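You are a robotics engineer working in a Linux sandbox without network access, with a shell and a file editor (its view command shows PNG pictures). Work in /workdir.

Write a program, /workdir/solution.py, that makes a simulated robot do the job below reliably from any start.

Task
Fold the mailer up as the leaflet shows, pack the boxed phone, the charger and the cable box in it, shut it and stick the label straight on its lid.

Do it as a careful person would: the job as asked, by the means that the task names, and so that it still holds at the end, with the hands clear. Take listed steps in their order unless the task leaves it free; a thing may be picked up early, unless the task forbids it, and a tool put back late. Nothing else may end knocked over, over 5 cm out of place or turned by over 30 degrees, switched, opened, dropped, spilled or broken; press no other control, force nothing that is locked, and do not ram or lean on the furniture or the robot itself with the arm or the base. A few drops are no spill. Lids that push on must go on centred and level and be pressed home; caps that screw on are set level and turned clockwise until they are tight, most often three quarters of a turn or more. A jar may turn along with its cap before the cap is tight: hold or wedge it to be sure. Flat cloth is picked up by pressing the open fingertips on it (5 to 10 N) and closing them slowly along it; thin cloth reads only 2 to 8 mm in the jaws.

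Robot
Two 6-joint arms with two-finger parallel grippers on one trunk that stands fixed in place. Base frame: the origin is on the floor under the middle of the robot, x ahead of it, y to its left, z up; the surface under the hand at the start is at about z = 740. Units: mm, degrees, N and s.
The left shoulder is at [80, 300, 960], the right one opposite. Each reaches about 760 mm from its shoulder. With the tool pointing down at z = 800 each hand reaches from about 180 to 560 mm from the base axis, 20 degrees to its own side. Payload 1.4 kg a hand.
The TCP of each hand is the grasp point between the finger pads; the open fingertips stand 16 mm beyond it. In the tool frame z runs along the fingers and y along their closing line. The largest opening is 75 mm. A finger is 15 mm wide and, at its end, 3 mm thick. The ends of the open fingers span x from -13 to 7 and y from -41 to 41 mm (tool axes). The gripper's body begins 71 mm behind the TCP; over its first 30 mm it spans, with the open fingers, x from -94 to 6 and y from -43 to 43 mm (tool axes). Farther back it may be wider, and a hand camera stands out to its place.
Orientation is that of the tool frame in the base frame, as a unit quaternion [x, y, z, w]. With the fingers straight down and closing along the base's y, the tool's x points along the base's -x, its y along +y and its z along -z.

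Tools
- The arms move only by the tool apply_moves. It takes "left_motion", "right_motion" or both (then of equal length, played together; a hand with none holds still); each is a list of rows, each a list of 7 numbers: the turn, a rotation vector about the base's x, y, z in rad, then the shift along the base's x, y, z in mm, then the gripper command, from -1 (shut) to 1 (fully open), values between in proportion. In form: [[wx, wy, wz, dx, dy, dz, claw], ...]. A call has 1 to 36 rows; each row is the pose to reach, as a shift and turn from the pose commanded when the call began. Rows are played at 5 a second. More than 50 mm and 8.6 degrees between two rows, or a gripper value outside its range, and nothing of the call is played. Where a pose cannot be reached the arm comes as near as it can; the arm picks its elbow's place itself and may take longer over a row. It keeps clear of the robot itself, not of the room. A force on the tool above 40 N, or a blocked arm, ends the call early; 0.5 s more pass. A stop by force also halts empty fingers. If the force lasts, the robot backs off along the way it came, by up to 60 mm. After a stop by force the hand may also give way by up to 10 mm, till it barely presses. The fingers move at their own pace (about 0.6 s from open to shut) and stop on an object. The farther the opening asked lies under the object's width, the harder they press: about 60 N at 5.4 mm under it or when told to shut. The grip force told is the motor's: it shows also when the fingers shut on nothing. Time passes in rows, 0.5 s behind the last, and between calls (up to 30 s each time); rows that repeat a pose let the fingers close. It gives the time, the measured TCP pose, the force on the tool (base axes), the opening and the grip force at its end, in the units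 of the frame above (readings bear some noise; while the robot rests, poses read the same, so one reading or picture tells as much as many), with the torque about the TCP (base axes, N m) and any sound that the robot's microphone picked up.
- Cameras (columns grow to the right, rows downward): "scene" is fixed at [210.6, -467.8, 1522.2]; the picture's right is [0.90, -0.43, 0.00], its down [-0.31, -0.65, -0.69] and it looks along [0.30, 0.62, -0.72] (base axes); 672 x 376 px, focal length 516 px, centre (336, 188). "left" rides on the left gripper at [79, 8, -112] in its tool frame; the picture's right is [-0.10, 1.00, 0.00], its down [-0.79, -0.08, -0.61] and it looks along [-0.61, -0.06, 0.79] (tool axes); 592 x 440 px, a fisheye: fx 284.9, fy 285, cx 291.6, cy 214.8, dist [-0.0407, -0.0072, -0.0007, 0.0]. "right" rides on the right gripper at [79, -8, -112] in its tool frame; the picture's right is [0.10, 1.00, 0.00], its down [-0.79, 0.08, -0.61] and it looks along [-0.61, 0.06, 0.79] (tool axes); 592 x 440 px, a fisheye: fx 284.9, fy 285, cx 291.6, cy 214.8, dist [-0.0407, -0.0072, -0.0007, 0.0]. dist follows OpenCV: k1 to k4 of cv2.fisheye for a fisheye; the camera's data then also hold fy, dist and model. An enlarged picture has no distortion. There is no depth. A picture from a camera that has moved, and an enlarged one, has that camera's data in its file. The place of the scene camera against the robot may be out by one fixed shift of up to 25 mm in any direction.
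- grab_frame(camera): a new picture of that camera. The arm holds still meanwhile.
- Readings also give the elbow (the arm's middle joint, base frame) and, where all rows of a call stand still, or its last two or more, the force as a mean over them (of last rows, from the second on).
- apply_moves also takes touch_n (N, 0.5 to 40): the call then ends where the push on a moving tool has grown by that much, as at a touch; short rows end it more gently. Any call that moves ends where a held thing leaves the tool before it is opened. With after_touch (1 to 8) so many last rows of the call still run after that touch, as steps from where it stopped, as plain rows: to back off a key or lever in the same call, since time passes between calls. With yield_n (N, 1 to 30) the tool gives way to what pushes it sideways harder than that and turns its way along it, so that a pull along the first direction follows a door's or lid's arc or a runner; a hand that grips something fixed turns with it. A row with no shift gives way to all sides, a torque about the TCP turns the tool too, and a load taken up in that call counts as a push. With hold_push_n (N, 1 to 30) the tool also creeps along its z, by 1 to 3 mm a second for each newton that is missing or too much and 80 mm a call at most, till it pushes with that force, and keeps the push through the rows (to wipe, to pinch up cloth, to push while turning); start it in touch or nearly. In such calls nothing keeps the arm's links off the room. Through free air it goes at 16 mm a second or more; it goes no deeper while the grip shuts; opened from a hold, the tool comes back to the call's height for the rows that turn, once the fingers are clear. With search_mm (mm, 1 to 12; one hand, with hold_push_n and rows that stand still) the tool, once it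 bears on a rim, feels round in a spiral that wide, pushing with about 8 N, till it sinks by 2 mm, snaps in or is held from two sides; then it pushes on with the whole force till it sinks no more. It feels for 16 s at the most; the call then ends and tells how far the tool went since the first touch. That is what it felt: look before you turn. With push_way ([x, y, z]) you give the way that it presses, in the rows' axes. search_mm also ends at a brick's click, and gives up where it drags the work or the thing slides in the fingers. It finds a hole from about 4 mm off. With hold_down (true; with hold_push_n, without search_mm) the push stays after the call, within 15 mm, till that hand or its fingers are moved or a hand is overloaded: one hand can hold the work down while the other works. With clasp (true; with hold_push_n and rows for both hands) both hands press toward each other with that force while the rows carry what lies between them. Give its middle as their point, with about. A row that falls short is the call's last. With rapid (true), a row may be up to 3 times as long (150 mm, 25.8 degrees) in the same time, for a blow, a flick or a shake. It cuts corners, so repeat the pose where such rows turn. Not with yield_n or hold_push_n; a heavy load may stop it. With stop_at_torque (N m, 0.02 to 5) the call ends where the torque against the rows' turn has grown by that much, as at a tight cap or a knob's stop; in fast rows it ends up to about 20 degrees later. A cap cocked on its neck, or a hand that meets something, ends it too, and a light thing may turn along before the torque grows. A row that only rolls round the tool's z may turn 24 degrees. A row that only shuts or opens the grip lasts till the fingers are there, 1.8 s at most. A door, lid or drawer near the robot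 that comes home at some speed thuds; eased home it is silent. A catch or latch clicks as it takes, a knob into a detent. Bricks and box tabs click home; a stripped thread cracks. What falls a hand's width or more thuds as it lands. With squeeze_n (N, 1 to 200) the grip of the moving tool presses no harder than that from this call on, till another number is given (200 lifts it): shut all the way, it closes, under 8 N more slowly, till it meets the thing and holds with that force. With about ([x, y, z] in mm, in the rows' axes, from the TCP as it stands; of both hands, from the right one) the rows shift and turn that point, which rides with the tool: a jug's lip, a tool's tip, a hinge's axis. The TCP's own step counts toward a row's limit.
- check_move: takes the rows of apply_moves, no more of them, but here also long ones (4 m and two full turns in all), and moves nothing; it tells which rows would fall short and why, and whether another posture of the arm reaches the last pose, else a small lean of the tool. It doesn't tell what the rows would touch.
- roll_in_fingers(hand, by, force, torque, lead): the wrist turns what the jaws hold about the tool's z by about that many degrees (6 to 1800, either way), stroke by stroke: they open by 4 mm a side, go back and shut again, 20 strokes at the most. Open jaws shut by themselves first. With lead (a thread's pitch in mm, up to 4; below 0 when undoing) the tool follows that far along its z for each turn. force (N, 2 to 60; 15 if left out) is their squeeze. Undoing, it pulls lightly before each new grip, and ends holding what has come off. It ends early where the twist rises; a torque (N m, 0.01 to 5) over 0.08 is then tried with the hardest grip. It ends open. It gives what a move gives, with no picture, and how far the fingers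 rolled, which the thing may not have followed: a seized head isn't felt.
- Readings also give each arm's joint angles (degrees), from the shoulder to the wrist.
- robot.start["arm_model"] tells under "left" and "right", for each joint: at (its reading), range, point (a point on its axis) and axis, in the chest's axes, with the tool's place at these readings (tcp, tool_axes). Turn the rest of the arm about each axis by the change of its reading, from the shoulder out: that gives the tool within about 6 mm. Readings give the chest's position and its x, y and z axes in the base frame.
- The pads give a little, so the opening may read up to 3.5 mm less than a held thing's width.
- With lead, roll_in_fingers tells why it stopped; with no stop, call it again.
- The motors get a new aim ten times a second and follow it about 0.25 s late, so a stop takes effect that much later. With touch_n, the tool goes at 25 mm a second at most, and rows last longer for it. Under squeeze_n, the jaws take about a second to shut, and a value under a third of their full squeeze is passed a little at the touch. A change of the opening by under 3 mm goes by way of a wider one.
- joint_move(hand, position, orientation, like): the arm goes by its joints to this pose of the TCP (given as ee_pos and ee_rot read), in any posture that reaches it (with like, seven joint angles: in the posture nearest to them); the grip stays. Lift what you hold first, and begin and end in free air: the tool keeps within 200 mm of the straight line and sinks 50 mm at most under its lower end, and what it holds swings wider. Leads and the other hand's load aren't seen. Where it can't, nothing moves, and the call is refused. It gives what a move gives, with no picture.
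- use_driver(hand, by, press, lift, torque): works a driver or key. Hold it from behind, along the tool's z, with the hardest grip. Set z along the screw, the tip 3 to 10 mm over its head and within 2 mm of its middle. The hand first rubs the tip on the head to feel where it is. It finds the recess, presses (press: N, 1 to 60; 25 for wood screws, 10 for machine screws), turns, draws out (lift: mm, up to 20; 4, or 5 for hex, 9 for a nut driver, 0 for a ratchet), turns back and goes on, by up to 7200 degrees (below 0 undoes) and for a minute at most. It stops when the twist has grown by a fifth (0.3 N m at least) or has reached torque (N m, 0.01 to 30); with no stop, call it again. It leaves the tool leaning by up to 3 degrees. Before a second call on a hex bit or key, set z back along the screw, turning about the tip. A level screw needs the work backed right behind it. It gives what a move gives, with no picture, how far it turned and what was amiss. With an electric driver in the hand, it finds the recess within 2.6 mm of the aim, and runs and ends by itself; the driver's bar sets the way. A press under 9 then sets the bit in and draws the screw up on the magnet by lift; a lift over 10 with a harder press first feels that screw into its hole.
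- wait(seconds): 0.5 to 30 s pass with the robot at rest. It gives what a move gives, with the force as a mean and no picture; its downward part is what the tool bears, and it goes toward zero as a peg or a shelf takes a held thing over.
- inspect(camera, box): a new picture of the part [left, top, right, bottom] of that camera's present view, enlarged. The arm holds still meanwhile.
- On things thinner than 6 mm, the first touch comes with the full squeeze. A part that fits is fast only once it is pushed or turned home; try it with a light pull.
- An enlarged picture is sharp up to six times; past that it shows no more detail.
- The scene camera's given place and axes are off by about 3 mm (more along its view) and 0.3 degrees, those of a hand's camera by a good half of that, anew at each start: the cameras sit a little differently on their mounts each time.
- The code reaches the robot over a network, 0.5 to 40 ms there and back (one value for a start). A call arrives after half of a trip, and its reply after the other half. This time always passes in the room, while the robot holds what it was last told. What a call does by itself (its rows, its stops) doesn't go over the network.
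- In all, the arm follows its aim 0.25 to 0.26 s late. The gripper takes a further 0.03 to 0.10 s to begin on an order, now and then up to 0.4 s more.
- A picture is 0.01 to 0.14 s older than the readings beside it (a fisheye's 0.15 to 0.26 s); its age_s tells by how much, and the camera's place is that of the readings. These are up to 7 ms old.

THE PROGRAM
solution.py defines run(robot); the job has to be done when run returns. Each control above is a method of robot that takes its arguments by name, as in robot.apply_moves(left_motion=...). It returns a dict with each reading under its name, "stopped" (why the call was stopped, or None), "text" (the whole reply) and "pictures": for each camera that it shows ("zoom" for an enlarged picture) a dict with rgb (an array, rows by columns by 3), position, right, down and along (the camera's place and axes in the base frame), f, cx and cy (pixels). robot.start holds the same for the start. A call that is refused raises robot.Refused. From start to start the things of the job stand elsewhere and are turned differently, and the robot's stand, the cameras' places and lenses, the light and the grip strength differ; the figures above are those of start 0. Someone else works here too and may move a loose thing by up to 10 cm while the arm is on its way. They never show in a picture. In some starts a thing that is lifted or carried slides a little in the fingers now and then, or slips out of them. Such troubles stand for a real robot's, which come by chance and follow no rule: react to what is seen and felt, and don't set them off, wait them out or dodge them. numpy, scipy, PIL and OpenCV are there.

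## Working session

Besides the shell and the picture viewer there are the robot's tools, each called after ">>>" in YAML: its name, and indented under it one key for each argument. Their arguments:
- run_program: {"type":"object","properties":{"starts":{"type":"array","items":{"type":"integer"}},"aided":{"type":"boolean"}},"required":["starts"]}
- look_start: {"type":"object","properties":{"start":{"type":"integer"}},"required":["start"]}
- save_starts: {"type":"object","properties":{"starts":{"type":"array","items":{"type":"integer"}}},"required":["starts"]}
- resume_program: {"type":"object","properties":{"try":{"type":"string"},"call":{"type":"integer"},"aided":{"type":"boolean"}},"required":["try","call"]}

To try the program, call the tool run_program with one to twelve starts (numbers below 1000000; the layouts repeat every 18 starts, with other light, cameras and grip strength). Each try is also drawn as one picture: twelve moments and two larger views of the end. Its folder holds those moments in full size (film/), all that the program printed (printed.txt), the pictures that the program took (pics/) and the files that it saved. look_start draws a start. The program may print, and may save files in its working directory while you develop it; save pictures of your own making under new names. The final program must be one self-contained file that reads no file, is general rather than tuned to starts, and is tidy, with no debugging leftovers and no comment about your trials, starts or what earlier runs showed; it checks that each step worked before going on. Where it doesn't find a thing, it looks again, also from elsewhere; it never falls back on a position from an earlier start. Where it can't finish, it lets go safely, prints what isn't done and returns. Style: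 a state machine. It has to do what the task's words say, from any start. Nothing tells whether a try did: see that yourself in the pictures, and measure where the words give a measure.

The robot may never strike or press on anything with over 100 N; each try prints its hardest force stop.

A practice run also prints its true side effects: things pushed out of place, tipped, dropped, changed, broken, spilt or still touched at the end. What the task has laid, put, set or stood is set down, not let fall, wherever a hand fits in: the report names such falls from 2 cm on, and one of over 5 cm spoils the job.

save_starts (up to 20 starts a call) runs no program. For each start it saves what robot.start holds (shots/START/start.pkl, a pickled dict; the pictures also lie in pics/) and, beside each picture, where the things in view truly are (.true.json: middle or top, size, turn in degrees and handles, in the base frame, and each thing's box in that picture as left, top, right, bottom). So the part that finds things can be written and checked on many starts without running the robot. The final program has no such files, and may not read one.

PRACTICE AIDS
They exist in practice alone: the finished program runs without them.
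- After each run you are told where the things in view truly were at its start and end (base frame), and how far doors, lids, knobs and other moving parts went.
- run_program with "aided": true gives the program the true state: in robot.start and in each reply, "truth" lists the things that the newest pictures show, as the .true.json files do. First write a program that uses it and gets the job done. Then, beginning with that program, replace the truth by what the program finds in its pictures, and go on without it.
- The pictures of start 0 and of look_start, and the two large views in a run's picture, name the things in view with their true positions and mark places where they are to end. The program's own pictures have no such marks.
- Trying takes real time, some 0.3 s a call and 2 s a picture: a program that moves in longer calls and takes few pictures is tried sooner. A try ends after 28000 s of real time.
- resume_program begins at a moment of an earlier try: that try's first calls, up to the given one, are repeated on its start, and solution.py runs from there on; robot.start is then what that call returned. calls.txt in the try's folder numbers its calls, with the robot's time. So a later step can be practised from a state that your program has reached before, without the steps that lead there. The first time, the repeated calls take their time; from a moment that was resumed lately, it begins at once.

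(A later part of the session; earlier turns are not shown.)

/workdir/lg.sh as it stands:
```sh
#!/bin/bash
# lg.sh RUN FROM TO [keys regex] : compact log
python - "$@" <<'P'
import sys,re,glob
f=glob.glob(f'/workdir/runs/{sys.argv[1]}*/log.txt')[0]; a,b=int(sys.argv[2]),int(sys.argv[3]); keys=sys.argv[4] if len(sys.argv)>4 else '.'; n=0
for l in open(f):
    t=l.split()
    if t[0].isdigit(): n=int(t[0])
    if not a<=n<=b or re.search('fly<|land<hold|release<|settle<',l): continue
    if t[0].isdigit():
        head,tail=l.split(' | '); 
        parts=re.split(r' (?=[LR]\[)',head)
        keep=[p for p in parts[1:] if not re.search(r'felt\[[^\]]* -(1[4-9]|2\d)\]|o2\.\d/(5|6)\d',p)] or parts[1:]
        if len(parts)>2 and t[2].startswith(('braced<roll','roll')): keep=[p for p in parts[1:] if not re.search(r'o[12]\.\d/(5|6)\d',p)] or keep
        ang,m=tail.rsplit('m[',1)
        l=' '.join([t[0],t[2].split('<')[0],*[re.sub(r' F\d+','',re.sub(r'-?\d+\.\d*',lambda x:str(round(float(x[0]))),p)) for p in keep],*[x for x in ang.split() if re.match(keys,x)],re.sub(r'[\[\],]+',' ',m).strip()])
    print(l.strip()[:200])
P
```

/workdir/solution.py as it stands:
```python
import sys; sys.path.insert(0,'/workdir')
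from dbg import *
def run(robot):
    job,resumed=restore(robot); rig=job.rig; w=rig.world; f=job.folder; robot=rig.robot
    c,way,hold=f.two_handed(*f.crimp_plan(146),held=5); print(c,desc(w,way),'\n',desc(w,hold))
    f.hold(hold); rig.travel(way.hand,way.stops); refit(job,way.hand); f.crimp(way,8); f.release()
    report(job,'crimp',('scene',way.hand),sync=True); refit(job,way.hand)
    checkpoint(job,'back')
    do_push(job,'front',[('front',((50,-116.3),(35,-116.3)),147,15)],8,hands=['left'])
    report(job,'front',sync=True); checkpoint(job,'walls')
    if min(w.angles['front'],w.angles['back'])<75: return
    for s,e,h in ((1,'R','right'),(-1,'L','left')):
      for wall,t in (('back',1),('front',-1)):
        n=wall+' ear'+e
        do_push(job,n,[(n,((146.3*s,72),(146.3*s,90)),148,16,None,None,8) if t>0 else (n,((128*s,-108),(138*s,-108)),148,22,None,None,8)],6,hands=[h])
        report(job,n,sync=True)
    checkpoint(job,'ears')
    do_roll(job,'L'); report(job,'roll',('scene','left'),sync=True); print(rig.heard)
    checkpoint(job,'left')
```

```bash
cd /workdir; ./lg.sh 065 72 150 'back|front|be|fe|lid' | cut -c1-140
```

```text
73 crimp R[48 -28 114] e[2 -8 -5] felt[-1 0 -24] o2/59 lid=-31 beL=-7 back=141 364  -2 -90  0
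75 crimp R[47 80 149] e[0 4 2] felt[0 -1 -1] o2/59 lid=-14 back=90 beR=-11 front=14 381  -1 -92  3
76 crimp R[55 130 233] e[0 2 6] felt[0 0 -1] o75/0 front=14 lid=-15 beL=-11 375  -1 -92  0
fit [-92.7 371.1  -9.6 739. ] front=14 back=83 lid=-15 beL=-11 | true front=14 lid=-15 beL=-11
82 hold R[97 8 20] e[0 1 1 ] felt[0 0 0] beR=-11 back=84 375  -1 -92  0
fit [-91.6 371.9  -5.7 739.1] front=15 back=83 lid=-15 beL=-11 | true beR=-11 front=14 back=84 lid=-15
87 push L[56 -118 5] e[3 0 2] felt[0 0 0] beR=-11 front=14 back=84 lid=-15 375  -1 -92  0
88 braced L[56 -110 20] e[4 2 4] felt[1 3 0] beR=-11 front=29 back=84 lid=-15 375  -1 -92  0
89 braced L[57 -103 29] e[4 2 3] felt[-1 4 2] beR=-11 front=41 back=84 lid=-15 375  -1 -92  0
90 braced L[55 -97 35] e[3 -2 0] felt[-3 3 3] beR=-11 front=49 back=84 lid=-15 376  -1 -92  0
91 braced L[55 -86 43] e[3 -3 1] felt[0 5 0] beR=-11 front=62 back=84 lid=-15 377  -1 -93  0
92 braced L[56 -68 50] e[3 2 4] felt[-1 4 -1] beR=-11 front=81 back=84 lid=-15 377  -1 -93  0
93 braced L[56 -55 51] e[5 2 4 ] felt[-1 4 -2] beR=-11 front=94 back=84 lid=-15 377  -1 -93  0
94 braced L[56 -48 49 ] e[5 -1 4] felt[-1 3 -2] beR=-11 front=103 back=84 lid=-15 377  -1 -93  0
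95 braced L[56 -36 45] e[6 0 3] felt[-1 3 -2] beR=-11 front=118 back=84 lid=-15 377  -1 -93  0
96 braced L[45 -34 28] e[-6 -7 -8 ] felt[-1 3 -4] front=134 beR=-11 back=84 lid=-15 377  -1 -93  0
97 braced L[48 -41 18] e[-3 -21 -10] felt[-1 5 -8] feR=-3 front=137 beR=-11 back=84 lid=-15 feL=-2 377  -1 -93  0
99 braced L[23 -90 76] e[1 1 1] felt[0 0 -1] beR=-11 front=82 back=84 lid=-15 377  0 -93  0
104 hold L[-70 -7 20] e[-1 2 1] felt[1 0 -1] front=82 beL=-11 beR=-11 377  0 -93  0
fit [-92.5 372.7  -1.9 738.6] front=81 back=84 lid=-15 feR=-2 beR=-12 beL=-11 | true beR=-11 front=82 beL=-11
109 push R[149 88 20 ] e[2 -1 1] felt[-2 2 -3] beR=-11 front=82 beL=-11 378  -1 -93  0
110 braced R[149 74 19] e[1 -2 -1] felt[-1 0 -1] front=82 beL=-11 378  -1 -93  0
111 braced R[148 62 21] e[2 -2 0] felt[-2 1 -2] beR=12 front=82 beL=-11 378  -1 -93  0
112 braced R[146 52 21] e[3 -2 -2] felt[-2 1 -2] beR=20 front=82 beL=-11 378  -1 -93  0
113 braced R[141 41 21] e[4 -3 -2] felt[-3 2 -3] beR=32 front=82 beL=-11 378  -1 -93  0
114 braced R[130 31 22] e[1 -5 -3] felt[-2 1 -2] beR=52 front=82 beL=-11 378  -1 -93  0
115 braced R[121 26 25] e[-1 -3 -2] felt[-1 0 0] beR=66 front=82 beL=-11 378  -1 -93  0
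116 braced R[110 21 28] e[0 -2 0] felt[-2 2 -2] beR=79 front=82 beL=-11 378  -1 -93  0
117 braced R[96 23 29] e[-2 3 3] felt[-1 0 0] beR=98 front=82 beL=-11 378  -1 -93  0
118 braced R[86 26 29] e[-1 5 4] felt[-1 1 0] beR=111 front=82 beL=-11 378  -1 -93  0
119 braced R[76 29 27] e[0 6 4] felt[-1 1 -1] beR=128 front=82 beL=-11 back=80 378  -1 -93  0
120 braced R[67 33 23 ] e[0 4 4] felt[-1 1 -1] beR=142 back=80 front=82 beL=-11 378  -1 -93  0
121 braced R[60 40 19] e[0 5 3] felt[-1 1 -2] beR=156 back=80 front=82 beL=-11 378  -1 -93  0
123 braced R[145 6 59] e[0 0 2] felt[-2 3 -4] beR=92 front=82 beL=-11 378  -1 -93  0
127 hold L[-2 -8 21] e[0 1 2] felt[0 0 -1] front=82 back=78 beR=92 378  -2 -93  0
fit [-93.2 372.2  -4.8 738.6] front=82 back=82 lid=-16 beR=92 wingR=-2 beL=-11 | true front=82 back=78 beR=92 beL=-11
132 push R[119 -73 34] e[-1 -1 0] felt[1 0 1] front=82 back=78 beR=92 beL=-11 378  -2 -93  0
133 braced R[119 -54 37] e[-2 6 2] felt[1 1 2] feR=11 front=86 back=78 beR=92 beL=-11 378  -2 -93  0
134 braced R[119 -50 35] e[-2 2 1] felt[1 1 2] feR=12 front=92 back=78 beR=92 beL=-11 378  -2 -93  0
135 braced R[119 -47 33] e[-2 -3 0] felt[1 1 2] feR=16 front=94 back=78 beR=92 beL=-11 378  -2 -93  0
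136 braced R[116 -41 33] e[-1 -5 -1] felt[-1 2 1] feR=27 front=95 back=78 beR=92 beL=-11 378  -2 -93  0
137 braced R[113 -43 30] e[1 -14 -4] felt[-2 3 0] feR=28 front=95 back=78 beR=92 beL=-11 378  -2 -93  0
138 braced R[112 -42 30] e[0 -13 -3] felt[-5 4 0] feR=28 front=95 back=78 beR=92 beL=-11 378  -2 -93  0
139 braced R[112 -42 31] e[0 -13 -3] felt[-7 5 -1] feR=28 front=95 back=78 beR=92 beL=-11 378  -2 -93  0
140 braced R[104 -46 28] e[-1 -23 -6] felt[-5 3 2] feR=27 front=95 back=78 beR=92 beL=-11 378  -2 -93  0
141 braced R[95 -54 22] e[0 -35 -11] felt[-4 3 2] feR=24 front=96 back=78 beR=92 beL=-11 378  -2 -93  0
142 braced R[91 -56 20] e[6 -39 -12] felt[-6 4 -4] feR=22 front=96 back=78 beR=92 beL=-11 378  -2 -93  0
143 braced R[90 -57 16] e[17 -39 -14] felt[-7 5 -7] feR=22 front=96 back=78 beR=92 beL=-11 378  -2 -93  0
144 braced R[87 -59 10] e[25 -37 -19] felt[-9 5 -7] feR=22 front=96 back=78 beR=92 beL=-11 378  -2 -93  0
145 braced R[80 -62 5] e[28 -34 -22] felt[-7 3 -4] feR=22 front=96 back=78 beR=92 beL=-11 378  -2 -93  0
147 braced R[144 -26 67 ] e[-1 5 3] felt[1 -1 1] front=82 feR=12 back=78 beR=92 beL=-11 386  -1 -89  0
```

```bash
cd /workdir && ls && wc -l src/*.py dbg.py solution.py
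```

```text
__pycache__
build.sh
cal_fit.pkl
ck
core.py
dbg.py
dev.py
dry.py
dry2.py
fake.py
keepfit.py
kin.py
lg.sh
log.txt
mont.py
old
pics
runs
s_front.py
s_lift.py
s_ride.py
s_walls.py
shots
sol_keep.py
solution.py
src
start0
t1.py
t10.py
t2.py
t3.py
t4.py
t5.py
t6.py
t7.py
t8.py
t9.py
tl.py
v
vis.py
  293 src/a_geom.py
   95 src/b_arm.py
  167 src/c_room.py
  279 src/d_world.py
  296 src/e_rig.py
  426 src/g_fold.py
    7 src/z_job.py
  162 dbg.py
   19 solution.py
 1744 total
```

```bash
cd /workdir && cat src/g_fold.py
```

```text
# ---------------------------------------------------------------- handgrips

def leaning(first, a, second, b):
    """Direction from fingertips to wrist, a and b degrees off the upright toward two level directions."""
    return unit(UP + first * np.tan(np.radians(a)) + second * np.tan(np.radians(b)))


def on_toe(p, R, y=0.0):
    """Tool pose that puts the lower corner of a finger's end at p; y is that finger's place on the closing line."""
    return tip_at(p + UP * 1.7 * abs(R[2, 1]) * (y == 0), R, vec(1 - 5.5 * np.clip(R[2, 0] / 0.15, -1, 1), y, 16))


def shifted(stop, by, grip=None):
    """The stop without its press, moved by a vector, or by so many millimetres back along the fingers."""
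    shift = by if np.ndim(by) else -by * stop.T[:3, 2]
    return Stop(pose(stop.T[:3, 3] + shift, stop.T[:3, :3]), stop.grip if grip is None else grip, shape=stop.shape, touch=stop.touch)


def sunk(stop, press):
    """The stop a little under the surface that it lies on, so that the joints' friction is taken up downward."""
    return Stop(pose(stop.T[:3, 3] - 3 * UP, stop.T[:3, :3]), stop.grip, press, torque=stop.torque)


def crease_rest(fold):
    """The angle that a crease springs back to once it has been held at a fold for some seconds."""
    return max(0.63 * (fold - 11), 0)


def crease_fold(rest):
    return rest / 0.63 + 11


def crease_moment(name, rest, angle):
    """What it takes, in N mm, to bend a crease from its rest: it is soft up to its former fold, and yields from there.
    Folded far over, a wall bears on the side panels with its ears."""
    poly, panel = PANELS[name]["poly"], PANELS[name]
    at_crease = poly[np.abs((poly - panel["hinge"][:2]) @ panel["out"][:2]) < 0.5]
    strength = 1.15 if name.startswith(("top", "inner")) else 1.9
    moment = strength * np.ptp(at_crease @ panel["axis"][:2]) * np.clip((angle - rest) / max(crease_fold(rest) - rest, 17), 0, 1)
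    return moment + (name in ("front", "back")) * np.clip(30 * (angle - 132), 0, 500)


def hinge_line(frames, name):
    """A point on a crease, and the direction about which it folds."""
    return apply(frames[name], PANELS[name]["hinge"]), frames[name][:3, :3] @ PANELS[name]["axis"]


class Way:
    """A rated way for one hand. build() gives its stops for the mailer's newest known place."""

    def __init__(self, hand, build, stops, posture, cost):
        self.hand, self.build, self.stops, self.posture, self.cost = hand, build, stops, posture, cost
        self.told = self.held = None

    def beginning(self, count):
        """The same way with no more than its first stops to be kept clear."""
        return Way(self.hand, self.build, self.stops[:count], self.posture.beginning(count), self.cost)


class Hands:
    """Plans ways for the hands, and lets one of them hold the mailer down while the other works."""

    HOLD_FORCE = 18.0

    def __init__(self, rig):
        self.rig, self.world = rig, rig.world
        self.holding = self.holding_press = None

    def tip(self, hand):
        return apply(self.world.tool(hand), TIP)

    def best_way(self, build, bounds, hands=HANDS, beside=None, count=60):
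        """The best way, of either hand and either roll, that build(flip, *x) -> (cost, stops) gives within bounds.
        beside(way) tells what it costs to take it together with a way of the other hand."""
        found, clouds = [], {}
        for hand, flip in itertools.product(hands, (1, -1)):
            def cost(x, hand=hand, flip=flip):
                own, stops = build(flip, *x)
                rated, posture = self.rig.rate(hand, stops, clouds)
                way = Way(hand, lambda: build(flip, *x)[1], stops, posture, own + rated)
                return way.cost + (beside(way) if beside else 0), way
            found.append(search(cost, bounds, self.rig.rng, count, min([cost for cost, _ in found], default=np.inf)))
        return min(found, key=lambda item: item[0])[1]

    def crowding(self, work, hold):
        """Cost of a way of work taken while the other hand stays at the end of its way."""
        if max(work.cost, hold.cost) >= PROHIBITIVE:
            return 2 * PROHIBITIVE
        work.told = work.told or self.rig.commanded(work.hand, work.stops)
        hold.held = hold.held or (Posture(self.rig.arms[hold.hand], hold.posture.q[-1], 0), self.rig.commanded(hold.hand, hold.stops[-1:]))
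        cost = shortfall(work.posture.from_arm(hold.held[0]), 4, 20) + shortfall(work.told.from_arm(hold.held[1]), 12, 35)
        if "base" not in hold.stops[-1].touch:
            return cost
        M = inverse(self.world.mailer)
        at, force = apply(M, [apply(stop.T, TIP) for stop in work.stops]), np.array([M[:3, :3] @ stop.press for stop in work.stops])
        foot, down = apply(M, apply(hold.stops[-1].T, TIP)), self.HOLD_FORCE - force[:, 2]
        moment = cross(at - foot, force)
        pressure = foot[:2] + moment[:, [1, 0]] * (1, -1) / down[:, None]
        return cost + shortfall((125, 57) - np.abs(pressure), -8, 15) + shortfall(32 - np.abs(moment[:, 2]) / down, -8, 20)

    def hold_way(self, work):
        """The best way to press shut fingers on the base while the other hand takes a way of work."""
        shapes = list({tuple(stop.shape.items()): stop.shape for stop in work.stops}.values())
        under = ("base",) + tuple(name for name in ("outerL", "outerR") if self.world.angles[name] < 6 and name not in shapes[-1])
        span = [(108 if name in under else 80) * s for name, s in (("outerL", -1), ("outerR", 1))]

        def build(flip, u, v, a, b, roll):
            M = self.world.mailer
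            T = on_toe(apply(M, (u, v, HALF_CARD)), axes(-leaning(M[:3, 0], a, M[:3, 1], b), flip * polar(roll)))
            down = [Stop(T, press=-self.HOLD_FORCE * UP, shape=shape, touch=under) for shape in shapes]
            return (a * a + b * b) / 2500 + 3 * (82 < abs(u) < 97), [shifted(shifted(down[0], 8 * UP), 70)] + down
        return self.best_way(build, [span, (-45, 45), (-48, 48), (-40, 40), (-90, 90)], [OTHER[work.hand]],
                             lambda way: self.crowding(work, way), 120)

    def two_handed(self, build, bounds, hands=HANDS, held=None):
        """The best pair of a way of work and a way to hold the mailer down meanwhile, or for its first held stops."""
        pairs = []
        for work in sorted((self.best_way(build, bounds, [hand]).beginning(held) for hand in hands), key=lambda way: way.cost):
            for _ in range(3):
                if work.cost >= min([PROHIBITIVE] + [pair[0] - 2 for pair in pairs]):
                    break
                hold = self.hold_way(work)
                pairs.append((work.cost + hold.cost + self.crowding(work, hold), work, hold))
                if pairs[-1][0] > work.cost + 5:
                    work = self.best_way(build, bounds, [work.hand], lambda way: self.crowding(way.beginning(held), hold)).beginning(held)
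                    pairs.append((work.cost + hold.cost + self.crowding(work, hold), work, hold))
                if pairs[-1][0] < 12:
                    return min(pairs, key=lambda pair: pair[0])
        return min(pairs, key=lambda pair: pair[0], default=(PROHIBITIVE, None, None))

    def land(self, hand, stop, settle=False):
        """Set the fingertips down gently at a stop, then take up its press."""
        self.rig.go(hand, [shifted(stop, 5.5 * UP)], 45)
        if settle:
            self.rig.settle(hand, 1.2, 3)
        self.rig.go(hand, [shifted(stop, -3 * UP), sunk(stop, stop.press)], 10)

    def hold(self, way):
        above, down = way.build()[:2]
        self.release()
        self.rig.travel(way.hand, [above, down])
        self.rig.go(way.hand, [shifted(down, 16 * UP)], 100)
        self.land(way.hand, down)
        self.grasped(way.hand)

    def grasped(self, hand):
        """From now on this hand holds the mailer, with the press that it has."""
        self.holding, self.holding_press = hand, self.rig.here(hand).press
        self.rig.busy.add(hand)

    def pinch(self, way):
        """Take hold of the mailer by a wall."""
        above, round_it, shut = way.build()[:3]
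        self.rig.go(way.hand, [round_it], 80)
        self.rig.follow({way.hand: [shifted(shut, 0)]}, 5)
        self.rig.go(way.hand, [shut], 20)
        self.grasped(way.hand)

    def release(self):
        if self.holding:
            down = self.rig.here(self.holding)
            if self.rig.arms[self.holding].opening > 1:
                self.rig.go(self.holding, [shifted(down, 0), shifted(down, 0, 30), shifted(down, 70, 30)], 90)
            else:
                self.rig.go(self.holding, [shifted(down, 0), shifted(down, 8 * UP), shifted(shifted(down, 8 * UP), 70)], 90)
        self.rig.busy.discard(self.holding)
        self.holding = None

    def braced(self, hand, stops, speed):
        """Take the working hand through its stops; the holding hand pushes back against its sideways press."""
        rows = {hand: self.rig.densify(hand, stops, speed)}
        if self.holding:
            down = self.rig.here(self.holding)
            rows[self.holding] = [Stop(down.T, 0, self.holding_press - (0.75, 0.75, 0) * row.press) for row in rows[hand]]
        self.rig.follow(rows)

    def drive(self, hand, stops, speed=50.0):
        """Take the working hand through its stops. The press grows and falls with the fingertip's lag, and the hand goes
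        on only when that is small. Returns the last stop that it reached."""
        share, k = 0.6, 0
        for _ in range(len(stops) + 9):
            stop, way = stops[k], unit(stops[k].press)
            self.braced(hand, [Stop(stop.T, stop.grip, share * stop.press)], speed)
            lag, planned = (apply(stop.T, TIP) - self.tip(hand)) @ way, max(np.linalg.norm(stop.press), 1.5)
            if k == len(stops) - 1 and lag < 3:
                return stop
            share = np.clip(share + 0.7 * lag * (self.rig.force_for(hand, way) @ way) / planned, 0.3, min(3, 22 / planned))
            k = min(k + (lag < 5), len(stops) - 1)
        return stops[max(k - 1, 0)]

    def pause(self, seconds):
        self.rig.take(self.rig.robot.wait(seconds=seconds))


class Folder(Hands):
    """The handgrips that fold the mailer's panels."""

    def prise_way(self, name, places, length, slack, tilt):
        """A way to raise a panel that lies on the table with one open gripper: one fingertip stands behind the crease,
        the other squeezes against a cut edge, length from it, and the hand tilts. places are ranges along the crease."""
        world, panel = self.world, PANELS[name]

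        def build(flip, side, f, lean):
            frames, rest = world.frames(), max(world.angles[name], 0)
            F, (low, high) = frames[panel["parent"]], places[min(int(side), len(places) - 1)]
            out, axis = F[:3, :3] @ panel["out"], F[:3, :3] @ panel["axis"]
            reach = length * polar(rest)[0] + HALF_CARD * polar(rest)[1]
            behind = min(10.0, 75 - slack - reach)
            span = behind + reach
            foot = apply(F, panel["hinge"] + np.abs(panel["axis"]) * (low + (high - low) * f) - behind * panel["out"]) + HALF_CARD * UP
            touch = tuple(NAMES[k] for k in panel["carries"]) + (panel["parent"], "base", "outerL", "outerR")

            def stop(angle, width, grip, down, moment):
                R = turn(axis * (angle - 2.5)) @ axes(-leaning(axis, lean, out, 0), flip * out)
                T = on_toe(foot, R, -flip * (width / 2 + 1))
                torque = cross(foot - apply(T, TIP), -down * UP) + axis * moment
                return Stop(T, grip, -down * UP, {name: rest + angle * span / reach}, touch, torque)
            landing = stop(0, span + slack, span + slack, 18, -250)
            tilted = [stop(a, span, span, 24, 1.2 * crease_moment(name, rest, rest + 1.15 * a)) for a in np.linspace(0, tilt, 5)]
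            return (lean / 14) ** 2, [shifted(landing, 22 * UP), landing] + tilted
        return self.best_way(build, [(0, len(places)), (0, 1), (-25, 25)], count=30)

    def prise(self, way, least, squeeze, seconds):
        """The fingers close to the opening least at the most, so that the standing one cannot slide over the crease.
        Where they meet no edge, they land again a little farther in."""
        rig, hand = self.rig, way.hand
        stops = way.build()
        inward = unit((stops[-1].T[:3, 3] - stops[2].T[:3, 3]) * (1, 1, 0))
        for step in (0, 5, 10):
            landing, *tilted = [Stop(shifted(stop, step * inward).T, stop.grip, stop.press, torque=stop.torque) for stop in stops[1:]]
            tilted = [Stop(stop.T, least, stop.press, torque=stop.torque) for stop in tilted]
            self.land(hand, landing, settle=True)
            rig.follow({hand: [Stop(rig.here(hand).T, least, landing.press, torque=landing.torque)]}, 6, squeeze_n=squeeze)
            if rig.arms[hand].squeeze > 3:
                break
            rig.go(hand, [shifted(landing, 6 * UP, least)], 40)
        rig.go(hand, tilted, 22)
        self.pause(seconds)
        rig.go(hand, tilted[-2:1:-1], 40)
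        rig.follow({hand: [shifted(tilted[2], 0, landing.grip)]}, 3, squeeze_n=200)
        rig.go(hand, [shifted(tilted[2], 25, landing.grip)], 70)

    def push_plan(self, name, on, edge, last, overlap, flex=None, first=None, drag=0.0):
        """What folds the crease name to the angle last with shut fingers, which reach behind an edge of the panel on.
        flex gives the angles by which the creases between the two give way meanwhile. With first, the panel will have
        been laid on the fingers at that angle. With drag, they draw it down by so many millimetres beyond a right angle."""
        world, ends = self.world, (vec(*edge[0], 0), vec(*edge[1], 0))
        across = cross(UP, unit(ends[1] - ends[0]))
        across *= np.sign((PANELS[on]["poly"].mean(0) - edge[0]) @ across[:2])

        def build(flip, f, a, b, roll):
            rest = world.angles[name]
            angles = np.linspace(first or rest, last, int((last - rest) / 14) + 2)
            moments = np.array([crease_moment(name, rest, angle) for angle in angles])
            shapes = [{name: angle, **{k: world.angles[k] + give * moment / moments[-1] for k, give in (flex or {}).items()}}
                      for angle, moment in zip(angles, moments)]
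            F = np.array([world.frames(**shape)[on] for shape in shapes])
            at, inward, normal = F[:, :3, :3] @ (ends[0] + (ends[1] - ends[0]) * f) + F[:, :3, 3], F[:, :3, :3] @ across, F[:, :3, 2]
            ahead = unit((inward[0] + normal[0]) * (1, 1, 0))
            R = axes(-leaning(-ahead, a, cross(UP, ahead), b), flip * yaw_turn(roll) @ ahead)
            facing, deep = normal @ R[:, 2], inward @ R[:, 2]
            along = units(R[:, 2] - np.maximum(facing, 0)[:, None] * (normal - inward))
            contact = units(normal * np.where(facing < 0, deep, 1)[:, None] - inward * np.minimum(facing, 0)[:, None])
            riding = np.clip((0.95 - (contact * normal).sum(1)) / 0.3, 0, 1)
            room = np.clip((at[:, 2] - world.table - 5) / np.maximum(-along[:, 2], 0.01), 1.0, overlap)
            p = at + along * (room + (room[0] - room) * riding)[:, None]
            p, shift = self.bearing(F, on, p, R, -contact)
            way = units(contact + normal * 0.8 + inward * 0.4 * (1 - riding)[:, None])
            centre, axis = hinge_line(world.frames(), name)
            force = way * (moments / np.maximum(cross(p - centre, way) @ axis, 20))[:, None]
            sinking = drag * np.clip((angles - 80) / (last - 80), 0, 1)[:, None] * UP
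            p, force = p - sinking, force - sinking / 6
            stops = [Stop(tip_at(tip, R), 0, press, shape, (on,)) for tip, press, shape in zip(p, force, shapes)]
            ready = shifted(stops[0], -10 * unit(contact[0] * (1, 1, 0.3)))
            cost = ((shift / 10) ** 2).mean()
            if first:
                return cost + shortfall(contact[0, 2], 0.7, 0.85), [shifted(stops[0], 50), shifted(stops[0], 0)] + stops
            cost += shortfall((along * inward).sum(1), 0.3, 0.7) + shortfall((contact * normal).sum(1), 0.2, 0.6)
            return cost + shortfall(p[:, 2] - world.table, 2, 4) + 10 * bool(drag) * shortfall(p[-1, 2] - world.table, 8, 13), [shifted(ready, 35), ready] + stops
        return build, [(0, 1), (-55, 62), (-55, 55), (-90, 90)]

    @staticmethod
    def bearing(F, name, p, R, away):
        """Fingertip places, moved from p along away, at which the gripper just touches a panel; how far they moved."""
        P = (CARD_POINTS[name] @ F[:, :3, :3].transpose(0, 2, 1) + (F[:, :3, 3] - p)[:, None]) @ R + TIP
        step, shift = (away @ R)[:, None], np.full(len(p), 50.0)
        for _ in range(5):
            shift = np.maximum(shift - gripper_distance(P - step * shift[:, None, None], 0).min(1) + HALF_CARD, 3)
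        return p + away * shift[:, None], shift

    def push(self, way, name, seconds):
        rig, hand = self.rig, way.hand
        above, ready, *stops = way.build()
        rig.go(hand, [ready, shifted(stops[0], 0)], 60)
        reached = self.drive(hand, stops[1:])
        self.pause(seconds)
        rest = max(crease_rest(reached.shape[name]), self.world.angles[name])
        back = [stop for stop in stops[::-1] if rest - 30 < stop.shape[name] <= reached.shape[name]]
        self.braced(hand, [shifted(stop, 0) for stop in back] + [shifted(back[-1], 45)], 90)
        self.world.expect(name, rest, 8)

    def lever_way(self, work):
        """A way to press the raised front wall flat, which levers the rest of the blank off the table."""
        def build(flip, u, a, b, roll):
            M = self.world.mailer
            R = axes(-leaning(M[:3, 0], a, M[:3, 1], b), flip * polar(roll))
            down = Stop(on_toe(apply(M, (u, -98, HALF_CARD)), R), press=-5 * UP, shape={"front": 0}, touch=("front",))
            above = Stop(on_toe(apply(self.world.frames()["front"], (u, -100, HALF_CARD)) + 12 * UP, R), touch=("front",))
            return (a * a + b * b) / 2500 + (u / 60) ** 2, [above, down]
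        waiting = work.beginning(2)
        return self.best_way(build, [(-75, 75), (-40, 40), (-20, 20), (-90, 90)], [OTHER[work.hand]],
                             lambda way: self.crowding(waiting, way))

    def on_lid(self, flip, u, lean, **shape):
        """The tool's pose when it reaches over the tuck flap, as deep as its lean allows, and pinches the lid."""
        F = self.world.frames(**shape)["lid"]
        v = 287 - polar(abs(lean)) @ (87, -6, 0)
        return F @ tip_at(vec(u, v, 0), axes((np.tan(np.radians(lean)), -1, 0), flip * UP))

    def crimp_plan(self, last):
        """What folds the half raised back wall to the angle last: the hand draws the lid upright, pinches it from above
        and pushes it down, so that the wall folds under it and the lid is left leaning back, out of the way."""
        world = self.world

        def build(flip, u, reaching, lean):
            rest, back = world.angles["back"], world.mailer[:3, 1]

            def stop(wall, lid, slant=None, grip=0):
                shape = {"back": wall, "lid": lid}
                T, frames = self.on_lid(flip, u, lean, **shape), world.frames(**shape)
                if slant is None:
                    return Stop(T, grip, shape=shape, touch=("lid", "flap"))
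                (crease, axis), foot, way = hinge_line(frames, "lid"), hinge_line(frames, "back")[0], slant * back - UP
                bent = np.clip(18 * lid, -320, 320)
                moment = crease_moment("back", rest, wall) - bent
                force, arm = (0.95 if wall == last else 0.7) * way * moment / (cross(crease - foot, way) @ axis), crease - apply(T, TIP)
                return Stop(T, grip, force, shape, ("lid", "flap"), axis * bent + cross(arm - axis * (arm @ axis), force))

            def fork(behind, below, **shape):
                edge = apply(world.frames(**shape)["flap"], (u, 280, 0))
                return Stop(tip_at(edge - back * behind + R[:, 2] * below, R), 75, shape=shape, touch=("lid", "flap"))
            R = self.on_lid(flip, u, reaching, back=90, lid=0)[:3, :3]
            upright = max(rest, 85)
            stops = [stop(*step) for step in ((98, 0, -1), (112, -8, -0.3), (128, -20, -0.1), (138, -30, 0), (last, -38, 0.1))]
            left = {"back": crease_rest(last), "lid": -crease_rest(36)}
            taking = [fork(20, -18), fork(20, 35), stop(upright, 90 - upright, grip=24)]
            leaving = [stop(left["back"] + 5, -12), fork(-8, 35, **left), fork(-8, -18, **left)]
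            return (u / 50) ** 2 + (reaching / 30) ** 2 + (lean / 12) ** 2, taking + stops + leaving
        return build, [(-55, 55), (-35, 35), (-25, 25)]

    def crimp(self, way, seconds):
        rig, hand = self.rig, way.hand
        above, fork, taken, *stops, upright, loose, clear = way.build()
        rig.go(hand, [fork, taken], 90)
        rig.follow({hand: [shifted(taken, 0, 0)]}, 5)
        self.braced(hand, stops[:2], 45)
        self.release()
        rig.make_room(hand, stops)
        rig.go(hand, stops[2:], 40)
        self.pause(seconds)
        rig.go(hand, [Stop(stop.T, 0, stop.press / 3, torque=stop.torque / 3) for stop in stops[-2:0:-1]] + [upright], 60)
        rig.go(hand, [shifted(upright, 0, 24), loose, clear], 110)
        for name, angle in clear.shape.items():
            self.world.expect(name, angle, 8)

    # Rolling a side over: the leading fingertip's u and height, the opening, the share of the hand's outward lean,
    # the press outward and down, and the three creases.
    ROLL = [(190, 30, 0, 1, 0, 0, (26, 0, 0)), (172, 66, 0, 1, -0.6, -0.5, (42, 0, 0)), (147, 88, 0, 0.95, -0.6, -0.3, (60, 0, 0)),
            (122, 98, 0, 0.8, -0.6, 0, (77, 0, 0)), (98, 101, 0, 0.65, -0.8, 0, (90, 0, 0)), (80, 98, 10, 0.5, -1.2, 0.5, (90, 25, 0)),
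            (64, 87, 40, 0.35, -1, 1, (90, 52, 0)), (56, 70, 62, 0.15, -0.3, 1.5, (90, 80, 0)), (55, 52, 60, 0, 0, 2, (90, 90, 10)),
            (58, 41, 42, 0, -0.8, 2, (90, 90, 35)), (68, 29, 30, 0, -1, 1.5, (90, 90, 58)), (78, 24, 20, 0, -1, 0.8, (90, 90, 75)),
            (87, 23, 10, 0, 0, 0, (90, 90, 90))]

    def roll_plan(self, end):
        """What rolls a side over the ears: one finger pushes it up from below and takes the inner wall round and down,
        while the other comes down outside the outer wall, till the two pinch the double wall."""
        s, names = SIGN[end], ("outer" + end, "top" + end, "inner" + end)
        touch = names + ("front ear" + end, "back ear" + end)

        def build(flip, v, forward, outward):
            M = self.world.mailer
            out, stops = s * M[:3, 0], []
            for u, height, grip, lean, across, down, angles in self.ROLL:
                R = axes(-leaning(-M[:3, 1], forward, out, outward * lean), flip * out)
                T = tip_at(apply(M, (s * u, v, height)), R, vec(1, -flip * grip / 2, 16))
                stops.append(Stop(T, grip, across * out - down * UP, dict(zip(names, angles)), touch))
            done = shifted(stops[-1], 0, 36)
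            cost = ((v + 5) / 25) ** 2 + ((forward - 10) / 20) ** 2 + ((outward - 46) / 6) ** 2
            return cost, [shifted(stops[0], 75)] + stops + [done, shifted(done, 70)]
        return build, [(-30, 10), (-10, 30), (36, 54)]

    def tilted(self, stop, end, angle):
        """A stop of the hand that pinches the mailer, when it has tipped the end up by an angle."""
        M = self.world.mailer
        D = twist([*(-SIGN[end] * angle * M[:3, 1]), 0, 0, 0], apply(M, (-SIGN[end] * 97, 0, -HALF_CARD)))
        return Stop(D @ stop.T, 0, -2 * UP, stop.shape, NAMES)

    def pinch_plan(self, end):
        """What holds the mailer by its front wall, well away from one end, and can tip that end up."""
        s = SIGN[end]

        def build(flip, u, lean):
            shape = {"front": 90}
            F, tip = self.world.frames()["front"], vec(-s * u, -88, 0)
            L = tip_at(tip, axes((s * np.tan(np.radians(lean)), 1, 0), flip * UP))
            round_it = Stop(F @ L, 30, touch=("front",))
            shut = Stop(self.world.frames(**shape)["front"] @ L, 0, -10 * UP, shape, ("front",))
            return ((lean - 20) / 25) ** 2 + ((u - 40) / 25) ** 2, [shifted(round_it, 60), round_it, shut, self.tilted(shut, end, 14), shut]
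        return build, [(20, 70), (0, 45)]

    def roll(self, way, end):
        rig, hand, holder = self.rig, way.hand, self.holding
        above, *stops, loose, clear = way.build()
        held = rig.here(holder)
        rig.go(holder, [self.tilted(held, end, angle) for angle in (0, 14)], 60)
        rig.go(hand, stops[:1], 80)
        rig.go(holder, [self.tilted(held, end, 0), held], 50)
        rig.heard = ""
        for stop in stops[1:]:
            self.braced(hand, [stop], 50)
        rig.follow({hand: [shifted(stops[-1], 0, 0)]}, 5, squeeze_n=25)
        rig.follow({hand: [loose]}, 3, squeeze_n=200)
        rig.go(hand, [clear], 90)
        for name in loose.shape:
            self.world.expect(name, 90, 4)
```

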